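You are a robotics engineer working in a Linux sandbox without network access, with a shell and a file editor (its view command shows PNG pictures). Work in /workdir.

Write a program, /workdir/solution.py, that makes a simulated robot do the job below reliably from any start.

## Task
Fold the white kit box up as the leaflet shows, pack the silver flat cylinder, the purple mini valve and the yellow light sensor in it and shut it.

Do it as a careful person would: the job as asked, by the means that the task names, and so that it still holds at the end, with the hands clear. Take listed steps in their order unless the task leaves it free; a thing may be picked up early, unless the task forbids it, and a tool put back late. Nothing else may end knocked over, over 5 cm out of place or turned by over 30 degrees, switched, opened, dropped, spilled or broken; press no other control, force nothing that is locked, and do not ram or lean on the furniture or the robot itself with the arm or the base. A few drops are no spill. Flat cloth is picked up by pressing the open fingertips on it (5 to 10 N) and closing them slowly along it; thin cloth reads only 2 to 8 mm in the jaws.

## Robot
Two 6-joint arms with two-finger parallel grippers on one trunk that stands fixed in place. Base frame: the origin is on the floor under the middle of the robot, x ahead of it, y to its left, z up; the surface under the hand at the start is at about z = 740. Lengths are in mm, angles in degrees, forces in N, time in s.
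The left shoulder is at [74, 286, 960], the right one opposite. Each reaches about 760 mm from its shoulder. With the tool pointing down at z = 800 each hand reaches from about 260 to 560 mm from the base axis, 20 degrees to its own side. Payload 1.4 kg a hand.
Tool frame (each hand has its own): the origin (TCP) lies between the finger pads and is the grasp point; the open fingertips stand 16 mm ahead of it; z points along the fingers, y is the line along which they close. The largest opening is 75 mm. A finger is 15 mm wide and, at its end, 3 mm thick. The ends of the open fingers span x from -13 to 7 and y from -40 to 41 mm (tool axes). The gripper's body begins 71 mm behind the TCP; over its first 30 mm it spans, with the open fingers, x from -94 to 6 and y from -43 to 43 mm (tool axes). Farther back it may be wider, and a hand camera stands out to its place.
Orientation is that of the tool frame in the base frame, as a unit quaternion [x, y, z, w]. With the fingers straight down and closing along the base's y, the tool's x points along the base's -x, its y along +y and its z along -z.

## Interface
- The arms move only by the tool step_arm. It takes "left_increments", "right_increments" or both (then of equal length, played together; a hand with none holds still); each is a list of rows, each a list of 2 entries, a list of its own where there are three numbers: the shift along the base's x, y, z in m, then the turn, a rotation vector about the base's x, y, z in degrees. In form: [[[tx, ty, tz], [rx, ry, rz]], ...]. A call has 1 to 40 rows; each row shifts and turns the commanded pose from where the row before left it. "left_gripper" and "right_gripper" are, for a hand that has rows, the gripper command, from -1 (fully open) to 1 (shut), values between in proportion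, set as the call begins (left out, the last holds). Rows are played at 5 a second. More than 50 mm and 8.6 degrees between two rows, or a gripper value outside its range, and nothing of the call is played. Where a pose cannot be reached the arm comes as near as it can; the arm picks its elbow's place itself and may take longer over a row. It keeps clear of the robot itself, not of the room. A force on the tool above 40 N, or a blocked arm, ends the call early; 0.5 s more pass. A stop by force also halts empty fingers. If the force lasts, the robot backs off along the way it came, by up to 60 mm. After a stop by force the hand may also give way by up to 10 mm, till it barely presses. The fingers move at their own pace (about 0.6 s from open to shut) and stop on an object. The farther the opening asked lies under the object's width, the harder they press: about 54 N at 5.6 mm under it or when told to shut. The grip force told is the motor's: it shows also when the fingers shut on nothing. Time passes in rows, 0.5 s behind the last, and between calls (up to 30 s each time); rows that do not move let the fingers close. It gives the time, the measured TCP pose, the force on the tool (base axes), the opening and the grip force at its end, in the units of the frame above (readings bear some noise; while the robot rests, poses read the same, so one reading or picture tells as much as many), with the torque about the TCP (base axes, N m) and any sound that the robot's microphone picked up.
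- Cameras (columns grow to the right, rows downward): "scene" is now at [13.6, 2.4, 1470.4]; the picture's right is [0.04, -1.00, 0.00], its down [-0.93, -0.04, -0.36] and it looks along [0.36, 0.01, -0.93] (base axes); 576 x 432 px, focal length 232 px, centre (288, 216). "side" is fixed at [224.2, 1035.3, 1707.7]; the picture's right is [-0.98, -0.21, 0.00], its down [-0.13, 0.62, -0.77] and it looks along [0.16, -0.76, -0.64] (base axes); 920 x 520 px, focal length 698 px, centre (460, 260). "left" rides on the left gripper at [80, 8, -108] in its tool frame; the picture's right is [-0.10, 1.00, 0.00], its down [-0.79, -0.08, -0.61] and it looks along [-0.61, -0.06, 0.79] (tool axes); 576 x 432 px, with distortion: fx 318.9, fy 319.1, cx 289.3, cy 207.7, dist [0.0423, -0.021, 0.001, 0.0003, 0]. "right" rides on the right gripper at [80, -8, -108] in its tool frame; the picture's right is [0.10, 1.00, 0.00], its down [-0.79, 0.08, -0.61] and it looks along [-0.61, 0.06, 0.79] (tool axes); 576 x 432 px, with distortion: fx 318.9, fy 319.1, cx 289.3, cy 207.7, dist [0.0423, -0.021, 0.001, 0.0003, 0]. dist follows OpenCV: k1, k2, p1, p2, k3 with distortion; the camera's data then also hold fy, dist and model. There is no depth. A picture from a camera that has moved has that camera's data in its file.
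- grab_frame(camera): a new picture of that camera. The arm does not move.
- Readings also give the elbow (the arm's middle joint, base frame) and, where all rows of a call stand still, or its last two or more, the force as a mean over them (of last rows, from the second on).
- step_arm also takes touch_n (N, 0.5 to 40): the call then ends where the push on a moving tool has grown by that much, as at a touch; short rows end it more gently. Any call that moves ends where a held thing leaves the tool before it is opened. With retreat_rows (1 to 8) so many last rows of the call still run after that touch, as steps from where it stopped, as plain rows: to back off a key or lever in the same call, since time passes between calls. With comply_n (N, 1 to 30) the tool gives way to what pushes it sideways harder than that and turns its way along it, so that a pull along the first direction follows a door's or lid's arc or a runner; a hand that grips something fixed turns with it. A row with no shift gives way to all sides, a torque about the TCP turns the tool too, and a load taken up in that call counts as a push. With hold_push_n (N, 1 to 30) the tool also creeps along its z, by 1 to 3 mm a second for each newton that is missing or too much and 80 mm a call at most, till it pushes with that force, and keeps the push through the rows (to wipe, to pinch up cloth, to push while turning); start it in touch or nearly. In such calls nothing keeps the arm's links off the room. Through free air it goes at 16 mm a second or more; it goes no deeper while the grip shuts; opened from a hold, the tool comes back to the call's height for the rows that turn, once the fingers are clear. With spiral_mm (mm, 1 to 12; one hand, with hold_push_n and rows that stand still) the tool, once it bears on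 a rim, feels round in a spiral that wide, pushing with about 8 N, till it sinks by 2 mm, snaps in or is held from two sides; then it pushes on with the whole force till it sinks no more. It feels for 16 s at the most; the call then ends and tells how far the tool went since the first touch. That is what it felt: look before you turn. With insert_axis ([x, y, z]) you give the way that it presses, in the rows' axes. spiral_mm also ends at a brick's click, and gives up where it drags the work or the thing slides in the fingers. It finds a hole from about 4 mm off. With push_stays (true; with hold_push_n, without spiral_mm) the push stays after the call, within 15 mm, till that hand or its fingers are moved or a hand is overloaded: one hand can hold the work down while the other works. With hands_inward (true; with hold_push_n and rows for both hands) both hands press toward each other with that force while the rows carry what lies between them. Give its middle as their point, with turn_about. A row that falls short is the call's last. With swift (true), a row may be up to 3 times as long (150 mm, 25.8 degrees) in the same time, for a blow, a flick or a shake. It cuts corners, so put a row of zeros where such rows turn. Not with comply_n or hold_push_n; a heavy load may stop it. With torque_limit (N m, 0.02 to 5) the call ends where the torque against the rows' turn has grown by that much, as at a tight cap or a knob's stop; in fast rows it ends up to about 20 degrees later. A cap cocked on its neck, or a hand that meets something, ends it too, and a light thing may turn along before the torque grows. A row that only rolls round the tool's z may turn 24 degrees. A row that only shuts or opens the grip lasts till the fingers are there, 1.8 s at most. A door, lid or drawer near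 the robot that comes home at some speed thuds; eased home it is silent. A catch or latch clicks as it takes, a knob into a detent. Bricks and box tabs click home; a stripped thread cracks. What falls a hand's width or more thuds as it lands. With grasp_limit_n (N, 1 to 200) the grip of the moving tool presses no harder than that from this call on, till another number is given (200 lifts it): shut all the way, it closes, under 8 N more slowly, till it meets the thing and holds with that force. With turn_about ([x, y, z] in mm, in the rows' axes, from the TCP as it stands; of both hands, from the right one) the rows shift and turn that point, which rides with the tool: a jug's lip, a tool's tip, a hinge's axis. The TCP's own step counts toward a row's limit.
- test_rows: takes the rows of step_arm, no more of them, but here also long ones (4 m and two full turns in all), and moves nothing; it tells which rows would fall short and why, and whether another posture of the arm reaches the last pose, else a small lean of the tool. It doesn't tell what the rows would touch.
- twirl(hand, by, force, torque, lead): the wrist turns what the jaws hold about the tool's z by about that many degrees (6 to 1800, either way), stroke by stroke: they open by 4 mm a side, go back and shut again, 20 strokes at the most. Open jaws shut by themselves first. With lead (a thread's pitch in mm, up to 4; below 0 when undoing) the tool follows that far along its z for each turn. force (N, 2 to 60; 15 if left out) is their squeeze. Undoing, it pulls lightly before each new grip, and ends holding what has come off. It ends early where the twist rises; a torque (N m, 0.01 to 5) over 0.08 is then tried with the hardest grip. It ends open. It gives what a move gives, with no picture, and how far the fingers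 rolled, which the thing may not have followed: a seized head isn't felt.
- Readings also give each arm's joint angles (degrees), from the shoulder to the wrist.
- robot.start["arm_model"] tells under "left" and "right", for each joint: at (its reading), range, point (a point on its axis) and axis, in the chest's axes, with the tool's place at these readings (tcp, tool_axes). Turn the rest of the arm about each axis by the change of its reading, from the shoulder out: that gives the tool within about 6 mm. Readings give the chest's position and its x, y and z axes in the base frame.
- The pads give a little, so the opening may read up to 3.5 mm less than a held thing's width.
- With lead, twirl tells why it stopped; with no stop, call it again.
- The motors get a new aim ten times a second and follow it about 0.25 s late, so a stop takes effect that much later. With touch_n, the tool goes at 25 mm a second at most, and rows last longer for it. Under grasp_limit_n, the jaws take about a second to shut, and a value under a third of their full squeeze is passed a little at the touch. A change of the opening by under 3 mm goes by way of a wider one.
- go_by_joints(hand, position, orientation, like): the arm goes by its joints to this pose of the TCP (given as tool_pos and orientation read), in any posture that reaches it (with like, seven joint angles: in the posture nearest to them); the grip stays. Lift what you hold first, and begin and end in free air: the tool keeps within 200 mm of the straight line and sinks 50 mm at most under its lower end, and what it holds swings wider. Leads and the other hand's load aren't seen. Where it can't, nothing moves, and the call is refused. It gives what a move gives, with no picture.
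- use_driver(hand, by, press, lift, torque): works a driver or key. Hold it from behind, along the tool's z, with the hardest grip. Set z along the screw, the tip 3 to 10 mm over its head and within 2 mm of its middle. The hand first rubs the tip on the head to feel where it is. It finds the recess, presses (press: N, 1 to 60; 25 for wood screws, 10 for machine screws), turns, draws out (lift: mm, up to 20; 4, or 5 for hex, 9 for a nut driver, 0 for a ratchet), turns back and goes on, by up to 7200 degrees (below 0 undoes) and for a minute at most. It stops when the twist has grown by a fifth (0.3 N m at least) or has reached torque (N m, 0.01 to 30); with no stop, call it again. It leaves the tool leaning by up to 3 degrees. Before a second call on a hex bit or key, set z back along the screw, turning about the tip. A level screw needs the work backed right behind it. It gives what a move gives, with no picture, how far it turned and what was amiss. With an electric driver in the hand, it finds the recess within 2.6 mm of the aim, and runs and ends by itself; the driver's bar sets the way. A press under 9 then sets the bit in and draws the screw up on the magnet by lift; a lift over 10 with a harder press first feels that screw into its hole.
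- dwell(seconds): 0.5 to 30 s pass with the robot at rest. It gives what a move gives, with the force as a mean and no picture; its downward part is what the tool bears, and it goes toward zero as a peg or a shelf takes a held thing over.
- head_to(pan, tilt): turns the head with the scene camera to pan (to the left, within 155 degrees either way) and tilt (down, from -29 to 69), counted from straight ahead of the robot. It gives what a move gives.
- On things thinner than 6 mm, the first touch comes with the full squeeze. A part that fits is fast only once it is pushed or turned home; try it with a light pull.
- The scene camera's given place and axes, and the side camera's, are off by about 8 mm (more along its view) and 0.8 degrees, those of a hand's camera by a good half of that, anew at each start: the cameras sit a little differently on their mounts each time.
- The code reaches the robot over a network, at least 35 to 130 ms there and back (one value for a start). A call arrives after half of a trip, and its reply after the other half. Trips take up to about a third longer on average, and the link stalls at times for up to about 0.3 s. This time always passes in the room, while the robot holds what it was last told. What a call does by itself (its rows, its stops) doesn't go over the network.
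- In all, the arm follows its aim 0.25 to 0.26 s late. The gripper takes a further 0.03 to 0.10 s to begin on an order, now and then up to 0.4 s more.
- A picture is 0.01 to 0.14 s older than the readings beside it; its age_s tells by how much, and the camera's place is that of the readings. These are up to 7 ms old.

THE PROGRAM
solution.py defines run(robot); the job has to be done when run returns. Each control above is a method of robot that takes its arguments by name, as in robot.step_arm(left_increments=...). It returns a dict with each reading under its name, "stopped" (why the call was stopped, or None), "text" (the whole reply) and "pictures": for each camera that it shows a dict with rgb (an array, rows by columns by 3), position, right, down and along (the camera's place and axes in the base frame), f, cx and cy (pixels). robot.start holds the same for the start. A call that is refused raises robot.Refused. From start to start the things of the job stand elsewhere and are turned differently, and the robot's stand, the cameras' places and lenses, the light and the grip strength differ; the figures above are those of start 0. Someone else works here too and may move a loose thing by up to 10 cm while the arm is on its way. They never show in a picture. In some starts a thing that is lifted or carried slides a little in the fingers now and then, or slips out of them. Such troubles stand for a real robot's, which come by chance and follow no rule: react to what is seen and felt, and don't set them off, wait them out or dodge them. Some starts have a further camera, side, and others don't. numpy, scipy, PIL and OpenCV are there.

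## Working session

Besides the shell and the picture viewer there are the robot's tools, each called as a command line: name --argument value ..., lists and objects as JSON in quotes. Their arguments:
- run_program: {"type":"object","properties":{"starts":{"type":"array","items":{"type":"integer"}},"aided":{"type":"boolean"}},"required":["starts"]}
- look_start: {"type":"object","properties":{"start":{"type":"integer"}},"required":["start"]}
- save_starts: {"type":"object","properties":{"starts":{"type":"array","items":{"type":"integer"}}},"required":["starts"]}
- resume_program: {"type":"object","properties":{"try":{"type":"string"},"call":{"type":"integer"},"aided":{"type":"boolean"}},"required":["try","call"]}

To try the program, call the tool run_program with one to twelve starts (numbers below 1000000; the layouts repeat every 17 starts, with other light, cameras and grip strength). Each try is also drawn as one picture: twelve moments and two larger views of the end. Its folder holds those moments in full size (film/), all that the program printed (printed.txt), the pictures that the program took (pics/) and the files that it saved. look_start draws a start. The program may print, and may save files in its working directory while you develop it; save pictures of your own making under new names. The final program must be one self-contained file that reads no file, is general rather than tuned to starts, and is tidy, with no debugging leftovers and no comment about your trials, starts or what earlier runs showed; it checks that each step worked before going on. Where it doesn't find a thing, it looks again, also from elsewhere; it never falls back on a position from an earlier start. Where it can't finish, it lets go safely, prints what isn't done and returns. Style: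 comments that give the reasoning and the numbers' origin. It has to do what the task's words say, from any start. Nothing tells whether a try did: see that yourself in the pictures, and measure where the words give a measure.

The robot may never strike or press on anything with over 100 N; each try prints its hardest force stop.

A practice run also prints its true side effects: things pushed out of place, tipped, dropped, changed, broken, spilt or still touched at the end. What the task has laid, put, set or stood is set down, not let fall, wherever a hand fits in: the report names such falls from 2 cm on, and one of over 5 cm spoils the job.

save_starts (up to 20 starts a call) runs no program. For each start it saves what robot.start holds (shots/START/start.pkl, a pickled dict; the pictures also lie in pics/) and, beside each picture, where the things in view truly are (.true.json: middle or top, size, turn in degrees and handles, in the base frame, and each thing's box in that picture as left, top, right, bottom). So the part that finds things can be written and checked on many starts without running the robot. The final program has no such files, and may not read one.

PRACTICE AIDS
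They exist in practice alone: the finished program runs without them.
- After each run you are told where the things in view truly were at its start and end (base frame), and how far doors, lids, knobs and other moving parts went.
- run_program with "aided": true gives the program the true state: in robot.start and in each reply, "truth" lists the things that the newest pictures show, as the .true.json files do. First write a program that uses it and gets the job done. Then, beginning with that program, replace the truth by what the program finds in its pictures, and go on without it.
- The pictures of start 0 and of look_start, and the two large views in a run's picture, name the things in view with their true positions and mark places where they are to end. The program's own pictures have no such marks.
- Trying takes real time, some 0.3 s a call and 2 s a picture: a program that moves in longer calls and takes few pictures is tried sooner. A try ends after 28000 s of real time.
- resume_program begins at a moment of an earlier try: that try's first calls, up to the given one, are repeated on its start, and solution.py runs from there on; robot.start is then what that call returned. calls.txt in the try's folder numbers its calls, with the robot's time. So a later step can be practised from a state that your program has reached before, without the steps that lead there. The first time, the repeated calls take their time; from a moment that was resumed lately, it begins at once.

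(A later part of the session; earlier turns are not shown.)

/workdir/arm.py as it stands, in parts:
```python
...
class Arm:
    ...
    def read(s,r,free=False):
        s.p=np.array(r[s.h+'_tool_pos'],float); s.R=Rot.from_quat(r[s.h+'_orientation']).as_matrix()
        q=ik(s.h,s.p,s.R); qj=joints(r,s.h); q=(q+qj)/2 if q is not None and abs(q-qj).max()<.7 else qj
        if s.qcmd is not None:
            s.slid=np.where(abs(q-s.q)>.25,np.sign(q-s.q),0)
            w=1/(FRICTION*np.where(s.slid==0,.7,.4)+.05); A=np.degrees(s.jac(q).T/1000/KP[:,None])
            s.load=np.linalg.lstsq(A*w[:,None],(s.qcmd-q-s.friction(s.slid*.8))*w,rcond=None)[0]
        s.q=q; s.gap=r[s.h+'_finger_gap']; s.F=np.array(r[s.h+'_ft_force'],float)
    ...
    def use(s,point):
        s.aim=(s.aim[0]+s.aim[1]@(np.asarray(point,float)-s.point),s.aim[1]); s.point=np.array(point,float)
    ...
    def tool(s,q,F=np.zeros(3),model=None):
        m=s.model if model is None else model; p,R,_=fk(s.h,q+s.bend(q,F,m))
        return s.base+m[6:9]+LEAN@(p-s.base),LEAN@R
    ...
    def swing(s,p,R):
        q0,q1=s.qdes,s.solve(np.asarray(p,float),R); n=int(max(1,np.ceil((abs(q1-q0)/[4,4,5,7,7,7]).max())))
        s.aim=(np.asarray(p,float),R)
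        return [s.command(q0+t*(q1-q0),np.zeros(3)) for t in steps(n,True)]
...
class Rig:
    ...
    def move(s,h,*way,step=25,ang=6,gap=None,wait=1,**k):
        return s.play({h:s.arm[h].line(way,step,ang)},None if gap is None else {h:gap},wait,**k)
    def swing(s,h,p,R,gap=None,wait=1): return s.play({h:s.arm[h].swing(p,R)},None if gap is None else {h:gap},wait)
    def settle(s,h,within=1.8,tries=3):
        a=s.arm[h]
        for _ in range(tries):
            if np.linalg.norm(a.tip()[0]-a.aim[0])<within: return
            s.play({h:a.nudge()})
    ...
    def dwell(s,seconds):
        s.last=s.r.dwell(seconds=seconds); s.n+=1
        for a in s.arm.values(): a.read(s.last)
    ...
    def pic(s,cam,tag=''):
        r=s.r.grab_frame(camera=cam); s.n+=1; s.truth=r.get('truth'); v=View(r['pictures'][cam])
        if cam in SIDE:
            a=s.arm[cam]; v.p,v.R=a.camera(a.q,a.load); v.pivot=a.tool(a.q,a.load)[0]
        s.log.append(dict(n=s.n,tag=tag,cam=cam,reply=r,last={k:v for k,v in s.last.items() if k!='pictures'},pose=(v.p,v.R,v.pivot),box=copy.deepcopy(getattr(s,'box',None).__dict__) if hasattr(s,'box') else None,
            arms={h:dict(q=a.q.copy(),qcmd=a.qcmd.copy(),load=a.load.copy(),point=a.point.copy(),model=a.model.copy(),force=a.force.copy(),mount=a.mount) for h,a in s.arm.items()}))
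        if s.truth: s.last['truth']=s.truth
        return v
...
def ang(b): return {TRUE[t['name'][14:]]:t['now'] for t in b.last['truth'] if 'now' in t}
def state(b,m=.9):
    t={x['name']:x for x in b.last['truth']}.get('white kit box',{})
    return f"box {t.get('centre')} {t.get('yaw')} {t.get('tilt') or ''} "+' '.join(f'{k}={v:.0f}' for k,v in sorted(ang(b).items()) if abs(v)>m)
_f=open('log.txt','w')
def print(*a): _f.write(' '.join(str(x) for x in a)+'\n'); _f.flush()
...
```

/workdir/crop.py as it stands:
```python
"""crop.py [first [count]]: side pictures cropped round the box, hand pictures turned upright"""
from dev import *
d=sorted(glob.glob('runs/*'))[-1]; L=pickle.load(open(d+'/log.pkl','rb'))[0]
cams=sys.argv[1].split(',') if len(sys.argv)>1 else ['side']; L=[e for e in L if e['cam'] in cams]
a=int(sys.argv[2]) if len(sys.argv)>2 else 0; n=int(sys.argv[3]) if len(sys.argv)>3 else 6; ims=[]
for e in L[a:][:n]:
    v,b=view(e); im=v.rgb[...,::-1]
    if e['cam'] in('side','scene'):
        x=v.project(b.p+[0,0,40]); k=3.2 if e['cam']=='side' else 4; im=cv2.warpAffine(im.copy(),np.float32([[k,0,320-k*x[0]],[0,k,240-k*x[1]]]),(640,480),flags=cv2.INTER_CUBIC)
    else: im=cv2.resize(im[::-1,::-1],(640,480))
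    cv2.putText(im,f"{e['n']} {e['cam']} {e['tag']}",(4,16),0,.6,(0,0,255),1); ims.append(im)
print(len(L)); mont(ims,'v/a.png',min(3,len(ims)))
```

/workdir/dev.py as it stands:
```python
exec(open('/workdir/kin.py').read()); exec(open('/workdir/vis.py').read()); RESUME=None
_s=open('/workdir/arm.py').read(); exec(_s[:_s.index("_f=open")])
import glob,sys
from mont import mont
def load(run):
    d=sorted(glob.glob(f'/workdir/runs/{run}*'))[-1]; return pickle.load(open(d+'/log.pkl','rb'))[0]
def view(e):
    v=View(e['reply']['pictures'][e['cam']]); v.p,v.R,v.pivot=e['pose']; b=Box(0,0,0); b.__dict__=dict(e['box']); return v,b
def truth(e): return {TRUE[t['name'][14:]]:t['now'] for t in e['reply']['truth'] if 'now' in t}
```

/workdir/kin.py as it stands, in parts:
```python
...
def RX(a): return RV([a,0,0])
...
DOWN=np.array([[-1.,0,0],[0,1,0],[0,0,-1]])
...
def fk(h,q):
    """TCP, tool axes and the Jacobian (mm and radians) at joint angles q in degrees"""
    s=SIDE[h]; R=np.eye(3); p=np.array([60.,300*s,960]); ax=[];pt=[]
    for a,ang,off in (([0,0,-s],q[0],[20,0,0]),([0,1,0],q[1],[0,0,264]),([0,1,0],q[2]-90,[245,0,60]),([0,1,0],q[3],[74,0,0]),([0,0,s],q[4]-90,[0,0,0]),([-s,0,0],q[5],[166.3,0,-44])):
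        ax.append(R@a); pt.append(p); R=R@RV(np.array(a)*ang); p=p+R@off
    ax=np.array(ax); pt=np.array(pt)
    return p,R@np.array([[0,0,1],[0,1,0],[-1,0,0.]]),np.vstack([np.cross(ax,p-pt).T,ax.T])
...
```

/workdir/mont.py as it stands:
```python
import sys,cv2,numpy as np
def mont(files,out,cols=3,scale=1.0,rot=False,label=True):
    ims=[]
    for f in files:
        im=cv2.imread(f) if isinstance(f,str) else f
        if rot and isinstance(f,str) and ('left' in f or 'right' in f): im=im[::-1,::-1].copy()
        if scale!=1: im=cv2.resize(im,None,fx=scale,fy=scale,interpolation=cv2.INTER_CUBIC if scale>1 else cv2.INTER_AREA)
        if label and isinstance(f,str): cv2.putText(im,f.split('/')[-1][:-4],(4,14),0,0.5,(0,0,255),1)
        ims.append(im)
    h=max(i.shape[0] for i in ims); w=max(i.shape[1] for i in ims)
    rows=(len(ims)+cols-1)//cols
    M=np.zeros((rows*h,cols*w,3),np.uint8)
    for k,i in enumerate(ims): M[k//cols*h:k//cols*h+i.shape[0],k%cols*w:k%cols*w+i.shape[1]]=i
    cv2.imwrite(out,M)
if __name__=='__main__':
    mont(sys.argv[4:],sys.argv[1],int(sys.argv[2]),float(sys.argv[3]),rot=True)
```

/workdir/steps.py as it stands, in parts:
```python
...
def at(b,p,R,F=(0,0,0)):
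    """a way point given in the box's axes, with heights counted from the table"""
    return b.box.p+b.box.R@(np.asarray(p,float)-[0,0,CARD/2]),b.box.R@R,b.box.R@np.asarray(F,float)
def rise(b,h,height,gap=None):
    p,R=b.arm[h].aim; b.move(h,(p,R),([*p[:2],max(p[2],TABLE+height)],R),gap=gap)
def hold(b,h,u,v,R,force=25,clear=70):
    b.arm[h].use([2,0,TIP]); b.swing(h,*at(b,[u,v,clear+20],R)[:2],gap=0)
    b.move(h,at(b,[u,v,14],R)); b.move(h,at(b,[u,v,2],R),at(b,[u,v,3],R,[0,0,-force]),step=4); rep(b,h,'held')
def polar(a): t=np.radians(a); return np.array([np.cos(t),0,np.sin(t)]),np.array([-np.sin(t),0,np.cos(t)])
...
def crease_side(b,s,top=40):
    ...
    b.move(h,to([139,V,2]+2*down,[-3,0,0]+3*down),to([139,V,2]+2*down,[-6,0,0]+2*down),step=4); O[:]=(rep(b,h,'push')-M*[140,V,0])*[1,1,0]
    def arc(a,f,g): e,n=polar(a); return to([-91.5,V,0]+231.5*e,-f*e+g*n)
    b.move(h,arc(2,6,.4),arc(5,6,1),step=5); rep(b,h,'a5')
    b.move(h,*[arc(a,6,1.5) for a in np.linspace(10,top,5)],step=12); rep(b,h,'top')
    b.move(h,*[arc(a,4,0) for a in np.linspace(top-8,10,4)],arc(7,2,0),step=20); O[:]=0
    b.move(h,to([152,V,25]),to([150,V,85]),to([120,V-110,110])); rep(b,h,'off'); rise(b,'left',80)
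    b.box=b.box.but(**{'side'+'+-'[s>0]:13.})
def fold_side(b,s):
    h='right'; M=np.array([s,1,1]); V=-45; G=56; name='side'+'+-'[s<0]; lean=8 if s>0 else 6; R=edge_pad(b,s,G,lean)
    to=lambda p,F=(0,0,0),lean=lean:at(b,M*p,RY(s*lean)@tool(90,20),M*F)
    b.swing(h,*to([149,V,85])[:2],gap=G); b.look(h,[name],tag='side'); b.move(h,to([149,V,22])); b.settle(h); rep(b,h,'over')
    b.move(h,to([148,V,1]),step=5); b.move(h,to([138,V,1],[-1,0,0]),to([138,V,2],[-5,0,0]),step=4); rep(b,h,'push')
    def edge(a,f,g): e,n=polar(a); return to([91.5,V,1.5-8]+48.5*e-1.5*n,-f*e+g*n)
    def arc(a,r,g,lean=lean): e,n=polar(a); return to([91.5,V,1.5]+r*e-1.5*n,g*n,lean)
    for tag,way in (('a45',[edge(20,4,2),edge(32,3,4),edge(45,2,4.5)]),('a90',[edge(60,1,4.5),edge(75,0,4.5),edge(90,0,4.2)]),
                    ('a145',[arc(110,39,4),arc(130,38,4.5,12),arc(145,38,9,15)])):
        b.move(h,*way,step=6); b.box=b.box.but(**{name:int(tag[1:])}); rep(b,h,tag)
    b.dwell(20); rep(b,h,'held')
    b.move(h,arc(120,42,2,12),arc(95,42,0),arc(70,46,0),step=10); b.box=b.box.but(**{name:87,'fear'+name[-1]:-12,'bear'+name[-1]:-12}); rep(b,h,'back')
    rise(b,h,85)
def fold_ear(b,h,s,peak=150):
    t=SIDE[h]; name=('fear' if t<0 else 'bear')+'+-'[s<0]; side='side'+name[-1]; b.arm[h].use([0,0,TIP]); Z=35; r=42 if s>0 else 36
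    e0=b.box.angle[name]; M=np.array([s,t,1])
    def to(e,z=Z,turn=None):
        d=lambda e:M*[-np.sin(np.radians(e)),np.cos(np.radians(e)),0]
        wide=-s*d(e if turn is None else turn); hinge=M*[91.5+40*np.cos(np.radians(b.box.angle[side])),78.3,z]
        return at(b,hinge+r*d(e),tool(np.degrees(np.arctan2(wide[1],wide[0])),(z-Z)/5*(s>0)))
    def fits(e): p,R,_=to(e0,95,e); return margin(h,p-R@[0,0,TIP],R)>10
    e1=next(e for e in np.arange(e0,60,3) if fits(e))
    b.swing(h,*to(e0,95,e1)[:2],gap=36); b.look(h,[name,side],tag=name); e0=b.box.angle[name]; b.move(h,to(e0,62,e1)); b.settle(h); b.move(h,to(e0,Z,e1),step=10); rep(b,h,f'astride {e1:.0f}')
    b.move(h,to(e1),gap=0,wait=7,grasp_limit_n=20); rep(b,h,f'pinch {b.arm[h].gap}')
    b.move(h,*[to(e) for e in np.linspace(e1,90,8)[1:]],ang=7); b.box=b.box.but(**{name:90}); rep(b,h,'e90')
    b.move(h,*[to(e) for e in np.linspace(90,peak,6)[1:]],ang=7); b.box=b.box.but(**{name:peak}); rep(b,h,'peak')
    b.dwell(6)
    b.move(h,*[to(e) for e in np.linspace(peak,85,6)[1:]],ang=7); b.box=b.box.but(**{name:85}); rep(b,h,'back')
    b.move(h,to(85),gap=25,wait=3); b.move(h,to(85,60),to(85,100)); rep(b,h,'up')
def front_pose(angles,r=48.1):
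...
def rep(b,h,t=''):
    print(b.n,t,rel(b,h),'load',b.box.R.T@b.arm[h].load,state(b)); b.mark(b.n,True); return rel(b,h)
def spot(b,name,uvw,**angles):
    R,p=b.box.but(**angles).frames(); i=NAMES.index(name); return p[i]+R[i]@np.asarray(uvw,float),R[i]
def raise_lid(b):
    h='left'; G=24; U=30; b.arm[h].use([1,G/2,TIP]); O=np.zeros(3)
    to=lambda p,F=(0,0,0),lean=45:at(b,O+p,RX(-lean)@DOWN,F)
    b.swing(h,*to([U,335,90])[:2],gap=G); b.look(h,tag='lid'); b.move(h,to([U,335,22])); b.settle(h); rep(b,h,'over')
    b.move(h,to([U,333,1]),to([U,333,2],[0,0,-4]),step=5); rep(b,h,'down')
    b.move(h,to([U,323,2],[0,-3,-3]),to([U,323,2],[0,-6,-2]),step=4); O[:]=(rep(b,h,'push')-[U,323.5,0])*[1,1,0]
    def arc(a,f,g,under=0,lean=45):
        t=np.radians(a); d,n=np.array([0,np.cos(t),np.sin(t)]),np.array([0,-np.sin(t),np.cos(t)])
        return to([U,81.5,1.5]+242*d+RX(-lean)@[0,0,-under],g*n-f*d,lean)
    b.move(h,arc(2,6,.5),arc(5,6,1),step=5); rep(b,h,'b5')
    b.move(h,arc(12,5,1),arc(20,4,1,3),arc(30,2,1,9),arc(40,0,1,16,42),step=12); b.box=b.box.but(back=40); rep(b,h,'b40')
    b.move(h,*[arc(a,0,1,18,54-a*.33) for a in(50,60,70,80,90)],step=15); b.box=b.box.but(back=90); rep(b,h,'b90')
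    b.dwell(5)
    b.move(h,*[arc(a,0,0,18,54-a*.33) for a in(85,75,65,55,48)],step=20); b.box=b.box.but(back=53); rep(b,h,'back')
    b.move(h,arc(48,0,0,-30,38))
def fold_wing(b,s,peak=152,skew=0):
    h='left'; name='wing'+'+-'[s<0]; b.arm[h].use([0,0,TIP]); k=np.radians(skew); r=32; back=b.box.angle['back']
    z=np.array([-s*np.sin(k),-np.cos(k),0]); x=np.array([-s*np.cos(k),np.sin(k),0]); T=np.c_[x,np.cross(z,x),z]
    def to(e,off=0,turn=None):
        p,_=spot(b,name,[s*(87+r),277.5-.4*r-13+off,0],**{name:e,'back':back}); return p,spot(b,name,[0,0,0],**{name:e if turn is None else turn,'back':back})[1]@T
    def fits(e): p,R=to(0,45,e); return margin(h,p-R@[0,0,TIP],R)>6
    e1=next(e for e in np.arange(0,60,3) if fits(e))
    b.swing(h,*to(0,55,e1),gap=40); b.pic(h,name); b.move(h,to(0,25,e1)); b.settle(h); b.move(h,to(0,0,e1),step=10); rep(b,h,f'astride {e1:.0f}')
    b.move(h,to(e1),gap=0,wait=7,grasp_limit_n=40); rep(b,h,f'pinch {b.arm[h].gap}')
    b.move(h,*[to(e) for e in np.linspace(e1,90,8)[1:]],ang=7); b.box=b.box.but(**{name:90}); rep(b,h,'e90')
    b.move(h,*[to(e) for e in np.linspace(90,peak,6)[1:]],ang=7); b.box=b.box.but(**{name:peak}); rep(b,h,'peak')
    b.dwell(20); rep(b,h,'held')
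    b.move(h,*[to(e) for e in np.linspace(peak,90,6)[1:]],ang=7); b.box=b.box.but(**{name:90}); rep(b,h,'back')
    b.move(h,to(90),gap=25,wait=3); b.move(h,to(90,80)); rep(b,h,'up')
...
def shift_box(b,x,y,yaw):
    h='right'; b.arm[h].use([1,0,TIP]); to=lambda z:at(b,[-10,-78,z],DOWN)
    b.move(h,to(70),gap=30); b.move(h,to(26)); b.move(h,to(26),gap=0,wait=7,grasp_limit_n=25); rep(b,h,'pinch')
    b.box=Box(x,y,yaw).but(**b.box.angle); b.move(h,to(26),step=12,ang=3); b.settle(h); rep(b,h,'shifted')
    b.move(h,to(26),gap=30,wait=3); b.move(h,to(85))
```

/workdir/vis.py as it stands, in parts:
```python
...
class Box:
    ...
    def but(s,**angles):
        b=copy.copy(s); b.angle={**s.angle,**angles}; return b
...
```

resume_program --try "043_start9" --call 231 --aided true

```text
start 9: the program ran to its end; ended at 585 s after 17 calls; force stops 0; side effects: kit box is still touched; kit box flap is still touched; picture: runs/044_start9/film.png
truly, at the start (base frame, mm): white kit box middle [349.0, -75.0, 741.0], turned 2.0 degrees; silver flat cylinder middle [301.0, 320.0, 749.0], turned -109.0 degrees; white kit box inside top [349.0, -74.0, 743.0], turned 2.0 degrees; purple mini valve middle [376.0, -560.0, 749.0], turned -61.0 degrees; yellow light sensor middle [538.0, -286.0, 749.0], turned 55.0 degrees; white kit box inner wall middle [354.0, -235.0, 741.0], turned to 0.0 degrees (shut 90.0, open 0.0); white kit box left back ear middle [230.0, 26.0, 741.0], turned to 0.0 degrees (shut 90.0, open 0.0); white kit box wall top middle [353.0, -209.0, 741.0], turned to -0.0 degrees (shut 90.0, open 0.0); white kit box front wall middle [352.0, -181.0, 741.0], turned to -0.0 degrees (shut 90.0, open 0.0); white kit box back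 wall middle [346.0, 30.0, 741.0], turned to -0.0 degrees (shut 90.0, open 0.0); white kit box left lid wing middle [237.0, 131.0, 741.0], turned to 0.0 degrees (shut 90.0, open 0.0); white kit box left side middle [233.0, -79.0, 741.0], turned to 0.0 degrees (shut 90.0, open 0.0); white kit box left front ear middle [237.0, -186.0, 741.0], turned to -0.0 degrees (shut 90.0, open 0.0); white kit box lid middle [343.0, 131.0, 741.0], turned to 0.0 degrees (shut 90.0, open 0.0); white kit box right front ear middle [468.0, -179.0, 741.0], turned to -0.0 degrees (shut 90.0, open 0.0); white kit box right back ear middle [461.0, 33.0, 741.0], turned to 0.0 degrees (shut 90.0, open 0.0)
truly, at the end (base frame, mm): white kit box middle [406.0, -100.0, 741.0], turned 16.0 degrees; silver flat cylinder middle [301.0, 320.0, 749.0], turned -109.0 degrees; white kit box inside top [405.0, -98.0, 743.0], turned 16.0 degrees; purple mini valve middle [376.0, -560.0, 749.0], turned -61.0 degrees; yellow light sensor middle [538.0, -286.0, 749.0], turned 55.0 degrees; white kit box inner wall middle [426.0, -171.0, 767.0], turned to 97.7 degrees (shut 90.0, open 0.0); white kit box front wall middle [428.0, -178.0, 766.0], turned to 89.5 degrees (shut 90.0, open 0.0); white kit box lid flap middle [340.0, 126.0, 874.0], turned to 55.5 degrees (shut 90.0, open 0.0); white kit box wall top middle [427.0, -175.0, 790.0], turned to 81.4 degrees (shut 90.0, open 0.0); white kit box left front ear middle [367.0, -192.0, 766.0], turned to 89.6 degrees (shut 90.0, open 0.0); white kit box right front ear middle [488.0, -158.0, 766.0], turned to 89.6 degrees (shut 90.0, open 0.0); white kit box left side middle [318.0, -125.0, 766.0], turned to 89.6 degrees (shut 90.0, open 0.0); white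 kit box right side middle [494.0, -74.0, 766.0], turned to 88.8 degrees (shut 90.0, open 0.0); white kit box lid middle [355.0, 77.0, 801.0], turned to 37.0 degrees (shut 90.0, open 0.0); white kit box left back ear middle [321.0, -41.0, 766.0], turned to 85.8 degrees (shut 90.0, open 0.0); white kit box right back ear middle [445.0, 1.0, 766.0], turned to 74.4 degrees (shut 90.0, open 0.0)
truly, parts that move: white kit box inner wall turns from 90 (shut) to 0 (open) degrees: 0 at the start, 0 to 98.8 on the way, 97.7 at the end; white kit box left back ear turns from 90 (shut) to 0 (open) degrees: 0 at the start, 0 to 85.8 on the way, 85.8 at the end; white kit box wall top turns from 90 (shut) to 0 (open) degrees: -0 at the start, -0 to 81.7 on the way, 81.4 at the end; white kit box front wall turns from 90 (shut) to 0 (open) degrees: -0 at the start, -0 to 89.8 on the way, 89.5 at the end; white kit box back wall turns from 90 (shut) to 0 (open) degrees: -0 at the start, -0.2 to 0.4 on the way, 0.1 at the end; white kit box left lid wing turns from 90 (shut) to 0 (open) degrees: 0 at the start, 0 to 1 on the way, 1 at the end; white kit box left side turns from 90 (shut) to 0 (open) degrees: 0 at the start, 0 to 89.6 on the way, 89.6 at the end; white kit box left front ear turns from 90 (shut) to 0 (open) degrees: -0 at the start, -0 to 89.6 on the way, 89.6 at the end
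```

```bash
cd /workdir && cat runs/044*/log.txt
```

```text
234 [ 28.1 321.9  10.4] [-0.8 -5.5  0.8] [None, 1.3, -0.1, None, 85.8] [405.0, -99.0, 741.0] 0 [320.0, 191.0, 748.0]
236 [ 27.8 320.9  23.1] [-0.9 -6.   0.2] [None, 3.4, 0.6, None, 85.8] [405.0, -99.0, 741.0] 0 [321.0, 190.0, 759.0]
238 [ 27.7 319.1  39.3] [-0.5 -3.2  0.9] [None, 5.4, 0.8, None, 85.8] [405.0, -99.0, 741.0] 0 [321.0, 188.0, 774.0]
240 [ 27.  315.6  56. ] [ 0.1 -4.  -0.4] [None, 8.5, 2.1, 74.4, 85.8] [405.0, -99.0, 741.0] 0 [322.0, 185.0, 790.0]
242 [ 27.5 311.5  69. ] [-0.3 -6.3 -1.8] [None, 11.7, 4.3, 74.4, 85.8] [405.0, -99.0, 741.0] 0 [323.0, 182.0, 800.0]
244 [ 27.5 298.6  92.8] [ -0.1 -10.9  -5.5] [None, 25.7, 11.3, 74.4, 85.8] [406.0, -99.0, 741.0] 0 [327.0, 172.0, 820.0]
246 [ 26.9 263.1 124.4] [ 0.7 -4.5 -1.6] [None, 31.7, 51.3, None, 85.8] [406.0, -100.0, 741.0] 0 [333.0, 151.0, 843.0]
248 [ 26.5 229.7 155.9] [-0.1 -0.5 -0.6] [None, 37.0, 55.7, 74.4, 85.8] [406.0, -100.0, 741.0] 0 [340.0, 126.0, 874.0]
```

```bash
cd /workdir && ./lg 037 | head -16; ./lg 036 | tail -22; ./lg 035 | tail -40 | head -32
```

```text
139 held [-33 -110 4] F[0 0 -16] box [369, -82, 741] 2.0 bear-=-13 fear+=84 fear-=86 side+=87 side-=88 wing-=1
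141 left look 125 295 d [1.5 -0.7 0.7] [0. -0.2 -0.5] {'bear+': -12, 'side+': 79}
143 astride -12 [107 118 37] F[0 0 -1] bear+=-11 wing+=1
144 pinch 2 [106 120 36] F[0 -1 2] bear+=-12 side+=88
145 e90 [50 77 38] F[1 0 -1] bear+=88 side+=90
146 peak [71 38 37] F[1 1 0] bear+=149
148 back [52 79 38] F[0 0 -5] bear+=85 side+=89
150 up [52 86 89] F[0 0 5] box [369, -82, 742] 2.0 bear+=74 side+=87
152 left look 119 262 d [-1.2 1.5 0.6] [-0.1 0. -0.2] {'bear-': -14, 'side-': 88}
155 astride 33 [-103 115 33] F[0 0 0] 
156 pinch 2 [-72 107 34] F[0 0 0] bear-=33 side-=89
157 e90 [-56 78 33] F[0 0 0] bear-=89
158 peak [-74 46 33] F[-1 0 -1] box [369, -82, 741] 2.0 bear-=150 side-=88
160 back [-55 80 33] F[0 0 0] box [369, -81, 741] 2.0 bear-=86 side-=89
162 up [-58 82 97] F[0 0 2] side-=88
168 held [-2 64 3] F[0 0 -25] box [369, -82, 741] 2.0 
108 held [-34 105 4] F[0 0 -15] box [369, -81, 741] 2.0 bear+=-12 bear-=-13 fear-=-14 side-=88 wing+=1 wing-=1
110 right look 109 136 d [-0.6 -0.1 1.1] [0.2 -0.1 0.3] {'fear-': -12, 'side-': 87}
115 astride -3 [-104 -115 33] F[0 1 -1] 
116 pinch 12 [-94 -116 34] F[0 1 -1] fear-=-10
117 e90 [-56 -81 34] F[0 1 -1] fear+=-11 fear-=90 side-=90
118 peak [-72 -50 35] F[-1 1 1] box [369, -81, 742] 2.0 fear-=150
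120 back [-55 -84 34] F[0 1 0] box [369, -81, 741] 2.0 fear-=86
122 up [-57 -84 100] F[0 0 0] side-=88
124 right look 99 413 d [0.8 -2.3 -1.3] [-0.4 -0. 0.3] {'fear+': -12, 'side+': 87}
126 astride -12 [103 -120 35] F[0 0 -1] side+=87
127 pinch 2 [102 -121 32] F[0 0 0] fear+=-13 side+=89
128 e90 [52 -80 33] F[-1 0 1] box [369, -81, 742] 2.0 fear+=88 side+=90
129 peak [71 -45 33] F[0 0 0] fear+=148 side+=89
131 back [52 -85 34] F[0 0 0] box [369, -82, 742] 2.0 fear+=85 side+=90
133 up [52 -84 98] F[0 0 2] box [369, -82, 741] 2.0 fear+=84 side+=87
139 held [-36 -110 3] F[0 0 -16] 
141 left look 111 288 d [1.4 -0.5 0.4] [0. -0.2 -0.5] {'bear+': -11, 'side+': 79}
145 astride -12 [108 120 37] F[0 0 -1] bear+=-11
146 pinch 15 [107 120 34] F[0 0 -1] 
147 e90 [49 78 36] F[1 0 -2] bear+=89 side+=89
END AssertionError(('unreachable', 'left', array([459.8, -44.2, 782.8]), None))

112 right look 122 338 d [2. -1.3 -0.1] [0. -0. 0.7] {'fear+': -12, 'side+': 88}
113 beside [122 -110 33] F[0 0 0] box [370, -82, 741] 2.0 side-=88
114 e90 [83 -98 39] F[-3 3 -1] box [370, -82, 742] 2.0 fear+=12 front=-1 side+=103
115 peak [89 -87 41] F[0 7 -5] box [370, -82, 741] 2.0 fear+=7 side+=96
116 back [81 -100 39] F[-2 -1 -1] fear+=6 side+=106
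123 held [-4 -66 6] F[0 1 -19] fear+=1 side+=87
125 left look 107 242 d [-0.8 2.3 0.7] [-0.1 0.1 0.2] {'bear+': -12, 'side+': 87}
126 beside [123 107 34] F[0 -1 -1] wing+=1
127 e90 [81 92 36] F[-2 -2 0] box [370, -82, 742] 2.0 back=-3 bear+=13 lid=2 side+=110
128 peak [90 51 38] F[-1 -1 0] box [370, -82, 741] 2.0 bear+=1 side+=100
129 back [80 94 39] F[-2 2 0] box [369, -82, 742] 3.0 bear+=3 side+=112
132 left look 66 255 d [2.4 1.7 -0.7] [-0.1 0.1 -0.2] {'bear-': -12, 'side-': 90}
133 beside [-124 108 30] F[0 0 1] box [369, -81, 741] 3.0 side+=87
134 e90 [-85 99 27] F[3 -2 -2] box [369, -81, 743] 3.0 back=-4 bear-=11 lid=3 side-=113
135 peak [-93 60 27] F[2 -2 -2] box [369, -81, 741] 3.0 bear-=2 side-=106
136 back [-77 95 35] F[2 1 0] box [370, -81, 741] 2.0 side-=122
143 held [-2 65 3] F[0 0 -26] bear+=2 side-=88
145 right look 115 316 d [-2.9 -2.3 -0.9] [-0.1 -0. -0.5] 
148 over [-8 -196 22] F[0 0 0] 
149 down [-8 -196 2] F[0 1 -5] 
150 push [-9 -183 3] F[0 8 -2] 
151 w10 [-9 -181 18] F[0 8 1] front=2 inner=7 top=8
152 w45 [-13 -135 78] F[0 1 -2] front=1 top=-1
154 off [-10 -196 34] F[0 0 0] 
155 under [-12 -182 10] F[0 1 -2] 
156 w60 [-11 -109 87] F[0 -1 3] 
157 w90 [-11 -63 92] F[0 0 0] 
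158 t90 [-13 -46 44] F[0 0 -1] 
159 held [-12 -46 44] F[-1 1 -6] 
160 back [-12 -141 69] F[0 1 -4] 
164 behind [-12 -128 82] F[0 0 1] 
165 w90 [-12 -45 70] F[0 0 -1] box [370, -82, 741] 2.0 bear+=1
```

```bash
cd /workdir
python3 - <<'E'
s=open('steps.py').read()
a=s.index("    def arc(a,f,g,under=0,lean=45):"); b=s.index("def fold_wing")
s=s[:a]+'''    def arc(a,f,g):
        t=np.radians(a); d,n=np.array([0,np.cos(t),np.sin(t)]),np.array([0,-np.sin(t),np.cos(t)])
        return to([U,81.5,1.5]+(242-a*a/250)*d,g*n-f*d)
    b.move(h,arc(2,5,.5),arc(5,4.5,1),step=5); rep(b,h,'b5')
    b.move(h,arc(12,4,1),arc(22,3.5,1),arc(32,3.5,1),step=12); rep(b,h,'b32')
    b.move(h,arc(22,3,.5),arc(12,2,0),step=15); O[:]=0; b.move(h,to([U,350,45])); b.box=b.box.but(lid=10); rep(b,h,'off')
def raise_lid(b):
    h='left'; G=40; U=30; b.arm[h].use([1,G/2,TIP]); w0=np.array([b.box.angle['back'],b.box.angle['lid']])
    def edge(w,lean,off=0):
        R=b.box.R@RX(-lean)@DOWN; return spot(b,'flap',[U,323.5,-1.5],back=w[0],lid=w[1],flap=0)[0]+R@[0,0,17]+b.box.R@[0,off,0],R
    b.move(h,edge(w0,50,40),gap=G); b.pic(h,'lid'); b.move(h,edge(w0,50),step=10); rep(b,h,'under')
    b.move(h,*[edge(w0+t*([20,22]-w0),50) for t in(.33,.67,1)],step=12); b.box=b.box.but(back=20,lid=22); rep(b,h,'raised')
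    b.arm[h].use([0,0,TIP]); T=np.array([[-1,0,0],[0,0,-1],[0,-1,0.]])
    def to(back,lid,flap,off=0,f=0): p,R=spot(b,'flap',[U,323.5-20+off,0],back=back,lid=lid,flap=flap); return p,R@T,R@[0,f,0]
    b.move(h,to(20,22,0),gap=0,wait=7,step=4,grasp_limit_n=40); rep(b,h,f'pinch {b.arm[h].gap}')
    b.move(h,to(35,12,-3,f=1),to(50,5,-5,f=2),step=12); b.box=b.box.but(back=50,lid=5); rep(b,h,'b50')
    b.move(h,*[to(a,0,(50-a)/2,f=2) for a in(60,70,80,91)],step=15); b.box=b.box.but(back=90,lid=0); rep(b,h,'b90')
    b.dwell(8)
    b.move(h,*[to(a,2,(40-a)/2.5) for a in(80,70,60,50)],step=20); b.box=b.box.but(back=50,lid=2,flap=-4); rep(b,h,'back')
    b.move(h,to(50,2,-4),gap=30,wait=3); b.move(h,to(50,2,-4,45)); rep(b,h,'off')
'''+s[b:]
s=s.replace("def raise_lid(b):\n    h='left'; G=24","def lift_lid(b):\n    h='left'; G=24")
s=s.replace("def fold_ear(b,h,s,peak=150)","def fold_ear(b,h,s,peak=155)").replace("b.dwell(6)\n","b.dwell(14)\n").replace("np.linspace(peak,85,6)[1:]],ang=7); b.box=b.box.but(**{name:85})","np.linspace(peak,90,6)[1:]],ang=7); b.box=b.box.but(**{name:90})").replace("b.move(h,to(85),gap=25,wait=3); b.move(h,to(85,60),to(85,100)); rep(b,h,'up')","b.move(h,to(90),gap=36,wait=3); rep(b,h,'open'); b.move(h,to(90,60)); rep(b,h,'z60'); b.move(h,to(90,95)); rep(b,h,'up')")
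s=s.replace("(z-Z)/5*(s>0)","max(z-60,0)/3*(s>0)")
open('steps.py','w').write(s)
s=open('arm.py').read()
s=s.replace("if abs(v)>m)","if abs(v)>m or k in('back','lid','flap'))")
open('arm.py','w').write(s)
E
cat > e.py <<'E'
def sync(b,*names): a=ang(b); b.box=b.box.but(**{k:a[k] for k in names if k in a})
def main(b):
    b.box=b.box.but(front=90,top=82,inner=98,**{k:88 for k in NAMES if k[:4] in('side','fear','bear')}).but(**{'bear+':74})
    rise(b,'left',100); b.swing('left',*at(b,[0,250,130],RX(-45)@DOWN)[:2]); rep(b,'left','start')
    shift_box(b,360,-55,0); b.swing('right',*at(b,[0,-120,100],RX(25)@DOWN)[:2])
    hold(b,'right',-10,-45,tool(90,28),15)
    for s in(1,-1): fold_ear(b,'left',s)
    b.swing('left',*at(b,[0,250,130],RX(-45)@DOWN)[:2]); rise(b,'right',80)
    shift_box(b,400,-105,16)
    hold(b,'right',0,-30,tool(90,20),20)
    lift_lid(b); b.pic('side'); sync(b,'back','lid'); raise_lid(b); b.pic('side'); rep(b,'left','end')
E
./mk 042 209; python3 dry.py | cut -c1-120 | grep -E '!|END|time'
```

```text
runs/042_start9
Traceback (most recent call last):
  File "/workdir/dry.py", line 64, in <module>
    try: main(b)
         ~~~~^^^
  File "<string>", line 526, in main
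  File "<string>", line 418, in fold_ear
StopIteration
```

```bash
cd /workdir && sed -i 's/np.arange(e0,60,3)/np.arange(e0,e0+70,3)/' steps.py && sed -i 's/^def state(b): return .*/def state(b): return ""\ndef ang(b): return {}/' dry.py && ./mk 042 209; python3 dry.py | cut -c1-120 | grep -E '!|END|time'
```

```text
peak         joint  20  arms -15! hands   2! plate 117  table  22  far 453  r:finger/inner r:finger/top
back         joint  19  arms  -1! hands  32  plate 117  table  22  far 462  r:finger/inner r:finger/top
peak         joint  33  arms -39! hands   1! plate  56  table  22  far 354  r:finger/inner r:finger/top
back         joint  33  arms -31! hands  20  plate  60  table  22  far 355  r:finger/inner r:finger/top
time 180runs/042_start9
```

```bash
cd /workdir && python3 - <<'E'
s=open('steps.py').read()
s=s.replace("force=25,clear=70):","force=25,clear=70,z=0):").replace("b.move(h,at(b,[u,v,14],R)); b.move(h,at(b,[u,v,2],R),at(b,[u,v,3],R,[0,0,-force]),step=4)","b.move(h,at(b,[u,v,z+14],R)); b.settle(h); b.move(h,at(b,[u,v,z+2],R),at(b,[u,v,z+3],R,[0,0,-force]),step=4)")
open('steps.py','w').write(s)
s=open('e.py').read()
s=s.replace("hold(b,'right',-10,-45,tool(90,28),15)","hold(b,'right',0,-77,tool(90,38),12,z=48)").replace("rise(b,'right',80)","rise(b,'right',90); b.swing('right',*at(b,[-10,-78,90],DOWN)[:2])")
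open('e.py','w').write(s)
E
./mk 042 209; python3 dry.py | cut -c1-120 | grep -E '!|END|time'
```

```text
peak         joint  20  arms  45  hands   2! plate 131  table  59  far 453 
time 179runs/042_start9
```

```bash
cd /workdir && sed -i "s/hold(b,'right',0,-77,tool(90,38),12,z=48)/hold(b,'right',0,-78,RX(28)@DOWN,12,z=48)/" e.py && ./mk 042 209; python3 dry.py | cut -c1-120 | grep -E '!|END|time'
```

```text
time 175runs/042_start9
```

resume_program --try "042_start9" --call 209 --aided true

```text
start 9: the program ran to its end; ended at 686 s after 71 calls; force stops 1, the hardest at 40 N; side effects: kit box is still touched; picture: runs/045_start9/film.png
truly, at the start (base frame, mm): white kit box middle [349.0, -75.0, 741.0], turned 2.0 degrees; silver flat cylinder middle [301.0, 320.0, 749.0], turned -109.0 degrees; white kit box inside top [349.0, -74.0, 743.0], turned 2.0 degrees; purple mini valve middle [376.0, -560.0, 749.0], turned -61.0 degrees; yellow light sensor middle [538.0, -286.0, 749.0], turned 55.0 degrees; white kit box inner wall middle [354.0, -235.0, 741.0], turned to 0.0 degrees (shut 90.0, open 0.0); white kit box left back ear middle [230.0, 26.0, 741.0], turned to 0.0 degrees (shut 90.0, open 0.0); white kit box wall top middle [353.0, -209.0, 741.0], turned to -0.0 degrees (shut 90.0, open 0.0); white kit box front wall middle [352.0, -181.0, 741.0], turned to -0.0 degrees (shut 90.0, open 0.0); white kit box back wall middle [346.0, 30.0, 741.0], turned to -0.0 degrees (shut 90.0, open 0.0); white kit box left lid wing middle [237.0, 131.0, 741.0], turned to 0.0 degrees (shut 90.0, open 0.0); white kit box left side middle [233.0, -79.0, 741.0], turned to 0.0 degrees (shut 90.0, open 0.0); white kit box left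 front ear middle [237.0, -186.0, 741.0], turned to -0.0 degrees (shut 90.0, open 0.0); white kit box lid middle [343.0, 131.0, 741.0], turned to 0.0 degrees (shut 90.0, open 0.0); white kit box right front ear middle [468.0, -179.0, 741.0], turned to -0.0 degrees (shut 90.0, open 0.0); white kit box right back ear middle [461.0, 33.0, 741.0], turned to 0.0 degrees (shut 90.0, open 0.0)
truly, at the end (base frame, mm): white kit box middle [400.0, -102.0, 741.0], turned 16.0 degrees; silver flat cylinder middle [301.0, 320.0, 749.0], turned -109.0 degrees; white kit box inside top [399.0, -101.0, 743.0], turned 16.0 degrees; purple mini valve middle [376.0, -560.0, 749.0], turned -61.0 degrees; yellow light sensor middle [538.0, -286.0, 749.0], turned 55.0 degrees; white kit box inner wall middle [421.0, -174.0, 767.0], turned to 97.7 degrees (shut 90.0, open 0.0); white kit box lid flap middle [316.0, 188.0, 742.0], turned to 0.0 degrees (shut 90.0, open 0.0); white kit box front wall middle [423.0, -181.0, 766.0], turned to 89.5 degrees (shut 90.0, open 0.0); white kit box wall top middle [422.0, -178.0, 790.0], turned to 81.4 degrees (shut 90.0, open 0.0); white kit box right front ear middle [482.0, -160.0, 766.0], turned to 89.6 degrees (shut 90.0, open 0.0); white kit box right side middle [488.0, -77.0, 766.0], turned to 89.1 degrees (shut 90.0, open 0.0); white kit box left side middle [312.0, -128.0, 766.0], turned to 89.6 degrees (shut 90.0, open 0.0); white kit box lid middle [342.0, 96.0, 742.0], turned to -0.0 degrees (shut 90.0, open 0.0); white kit box left back ear middle [316.0, -46.0, 766.0], turned to 91.0 degrees (shut 90.0, open 0.0); white kit box right back ear middle [440.0, -9.0, 766.0], turned to 90.1 degrees (shut 90.0, open 0.0); white kit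 box back wall middle [370.0, -1.0, 742.0], turned to 0.0 degrees (shut 90.0, open 0.0)
truly, parts that move: white kit box inner wall turns from 90 (shut) to 0 (open) degrees: 0 at the start, 0 to 98.8 on the way, 97.7 at the end; white kit box left back ear turns from 90 (shut) to 0 (open) degrees: 0 at the start, 0 to 155.1 on the way, 91 at the end; white kit box wall top turns from 90 (shut) to 0 (open) degrees: -0 at the start, -0 to 81.8 on the way, 81.4 at the end; white kit box front wall turns from 90 (shut) to 0 (open) degrees: -0 at the start, -0 to 90.5 on the way, 89.5 at the end; white kit box back wall turns from 90 (shut) to 0 (open) degrees: -0 at the start, -0.3 to 0.4 on the way, 0 at the end; white kit box left lid wing turns from 90 (shut) to 0 (open) degrees: 0 at the start, 0 to 1 on the way, 0.9 at the end; white kit box left side turns from 90 (shut) to 0 (open) degrees: 0 at the start, 0 to 89.7 on the way, 89.6 at the end; white kit box left front ear turns from 90 (shut) to 0 (open) degrees: -0 at the start, -0 to 90 on the way, 89.6 at the end
```

```bash
cd /workdir && ./lg
```

```text
211 start [-2 248 129] F[0 1 2] box [370, -82, 741] 2.0 fear+=90 fear-=90 flap=0 front=90 inner=98 lid=-0 side+=89 side-=90 top=81 wing+=1 wing-=1
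214 pinch [-11 -78 24] F[-1 0 -5] box [370, -81, 741] 2.0 bear-=86 inner=99 top=82
217 shifted [-11 -79 25] F[0 0 -1] box [368, -54, 742] 0.0 lid=0
226 held [-3 -80 52] F[0 1 -14] box [367, -54, 741] 0.0 inner=98 lid=-0 top=81
228 left look 99 149 d [4.4 -0.7 0.3] [-0. -0.2 -0.8] {'bear+': 74, 'side+': 88}
233 astride 74 [53 89 36] F[0 0 -1] back=0 bear+=74
234 pinch 2 [52 92 33] F[0 0 -1] back=-0 bear+=73 lid=0
235 e90 [50 80 33] F[0 0 -3] back=0 bear+=89 lid=-0
236 peak [76 38 34] F[0 0 0] bear+=154
238 back [49 78 34] F[0 0 -1] box [367, -54, 742] 0.0 back=-0 bear+=90 top=82
239 open [50 79 33] F[0 0 3] lid=0
240 z60 [49 78 56] F[1 0 0] 
241 up [49 77 92] F[0 0 -1] 
243 left look 129 346 d [1.9 -0.1 0.5] [0. -0. 0.5] {'bear-': 88, 'side-': 89}
245 astride 88 [-57 79 34] F[0 0 -1] box [367, -53, 742] 0.0 
246 pinch 2 [-58 80 34] F[-1 0 -4] box [367, -53, 741] 0.0 back=0 bear-=88 lid=-0
247 e90 [-59 78 33] F[0 0 0] back=-0 bear-=90
248 peak [-77 49 34] F[0 -1 -2] box [367, -53, 742] 0.0 bear-=154 lid=0
250 back [-58 78 34] F[0 0 0] box [367, -53, 741] 0.0 bear-=91 lid=-0
251 open [-58 78 33] F[1 0 0] 
252 z60 [-57 77 58] F[0 0 0] 
253 up [-57 77 93] F[0 0 1] 
259 pinch [-9 -78 24] F[-1 0 -5] box [367, -54, 741] 0.0 inner=99 lid=0
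263 shifted [-10 -78 24] F[0 0 2] box [400, -102, 742] 16.0 
271 held [0 -31 4] F[0 0 -22] box [400, -102, 741] 16.0 back=0 inner=98 top=81
273 left look 93 235 d [-1. 0.9 -0.4] [0.2 -0.2 0.2] 
277 over [28 334 22] F[0 2 3] lid=-0
278 down [24 334 3] F[0 -1 -4] 
STOP ['stopped in row 4 (left hand): the force on the tool passed its limit at 40 N (the readings are from after the stop); the commanded pose is now the measured one']
END Stop()
```

```bash
cd /workdir && python3 - <<'E'
from dev import *
for r in('045','043'):
    L,M=pickle.load(open(glob.glob(f'runs/{r}*')[0]+'/log.pkl','rb'))
    ms=[m for m in M if m[1]=='left']; k=[i for i,m in enumerate(ms) if m[0]==(279 if r=='045' else 231)][0]
    for m in ms[k-2:k+1]: print(r,m[0],'cmd-q',m[2]-m[3],'des-q',m[4]-m[3],'q',m[3],'force',m[6],'F',m[7],fk('left',m[3])[0],fk('left',m[2])[0])
F=[(m[0],m[1],np.linalg.norm(m[7]).round()) for m in M]; print(sorted(F,key=lambda x:-x[2])[:8])
E
python3 crop.py side,left 2
```

```text
045 277 cmd-q [-0.4 -1.   0.4  0.7 -0.8 -0.8] des-q [-0.1  0.2 -0.3  0.1  0.2  0.3] q [ -9.2  33.1 128.1  17.4  46.1   3.9] force [0. 0. 0.] F [ 3.4  1.7 -3.5] [335.9 225.6 775.9] [334.6 226.  781.2]
045 278 cmd-q [ 0.2  1.1  0.5 -2.1  2.7 -0.6] des-q [ 0.   0.3 -0.5 -0.8  0.1  0.1] q [ -9.   37.1 128.5  13.7  46.4   4.6] force [ 0.  0. -4.] F [-0.2  3.2  6.1] [332.4 224.4 755.9] [331.1 229.3 743.6]
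045 279 cmd-q [ 2.9  0.4 -0.2 -3.5 -3.9  1.6] des-q [ 1.6  0.5 -0.8 -1.4 -0.2  0.4] q [ -8.5  36.8 128.9  12.2  46.6   6.9] force [ 1.7 -5.8 -2. ] F [-0.4 -1.2  1.1] [334.6 221.6 756. ] [342.5 200.3 762.1]
043 229 cmd-q [ 0.1 -1.   0.3  0.4  0.3 -0.6] des-q [-0.2  0.2 -0.4 -0.2 -0.2 -0. ] q [ -9.7  33.8 126.7  18.9  46.4   3.7] force [0. 0. 0.] F [ 3.   1.8 -2.9] [339.4 229.2 775.6] [338.9 229.7 778.7]
043 230 cmd-q [ 0.2  1.2  0.5 -2.6  3.  -0.5] des-q [-0.1  0.3 -0.4 -1.2 -0.2 -0.2] q [ -9.4  37.7 126.8  15.3  46.7   4.4] force [ 0.  0. -4.] F [0.5 2.4 7.2] [336.8 227.8 755.9] [336.1 233.8 742.1]
043 231 cmd-q [ 1.   0.4  0.1 -2.1 -3.5  0.9] des-q [-0.3  0.6 -0.5 -0.1 -0.4 -0.4] q [ -7.1  37.4 127.1  12.1  46.7   7.1] force [ 1.7 -5.8 -2. ] F [-0.8  6.7  2.9] [344.  216.4 756.2] [347.8 204.7 760.9]
[(223, 'right', np.float64(25.0)), (234, 'left', np.float64(13.0)), (239, 'left', np.float64(10.0)), (232, 'left', np.float64(9.0)), (247, 'left', np.float64(9.0)), (250, 'left', np.float64(9.0)), (251, 'left', np.float64(9.0)), (275, 'left', np.float64(9.0))]
4
```

View /workdir/v/a.png

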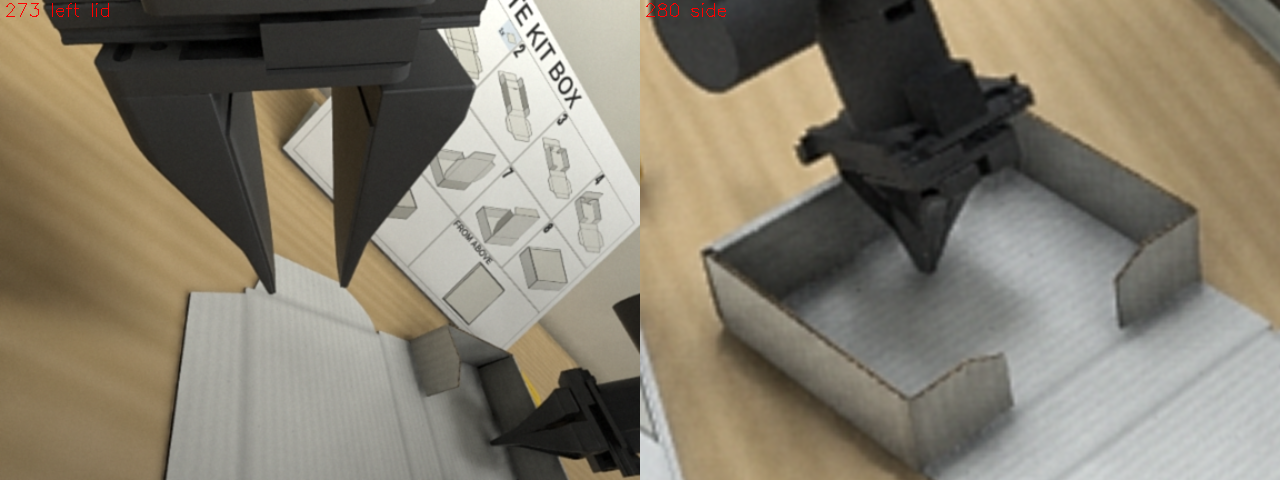

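```bash
cd /workdir && python3 - <<'E'
s=open('steps.py').read()
s=s.replace("b.move(h,to([U,333,1]),to([U,333,2],[0,0,-4]),step=5); rep(b,h,'down')","b.move(h,to([U,331,1]),to([U,331,2],[0,0,-2]),step=5); rep(b,h,'down')")
s=s.replace("b.move(h,to([U,323,2],[0,-3,-3]),to([U,323,2],[0,-6,-2]),step=4)","b.move(h,to([U,323,2],[0,-1,-1.5]),to([U,323,2],[0,-3,-1.5]),to([U,323,2],[0,-5,-1]),step=2)")
open('steps.py','w').write(s)
E
cat > e.py <<'E'
def sync(b,*names): a=ang(b); b.box=b.box.but(**{k:a[k] for k in names if k in a})
def main(b):
    lift_lid(b); b.pic('side'); sync(b,'back','lid'); raise_lid(b); b.pic('side'); sync(b,'back','lid'); rep(b,'left','end')
    fold_wing(b,1); fold_wing(b,-1); b.pic('side'); rep(b,'left','wings')
E
./mk 045 271; python3 dry.py | cut -c1-120 | grep -E '!|END|time'
```

```text
astride 0    joint   3! arms 148  hands 154  plate  13  table  24  far 422 
time 133runs/045_start9
```

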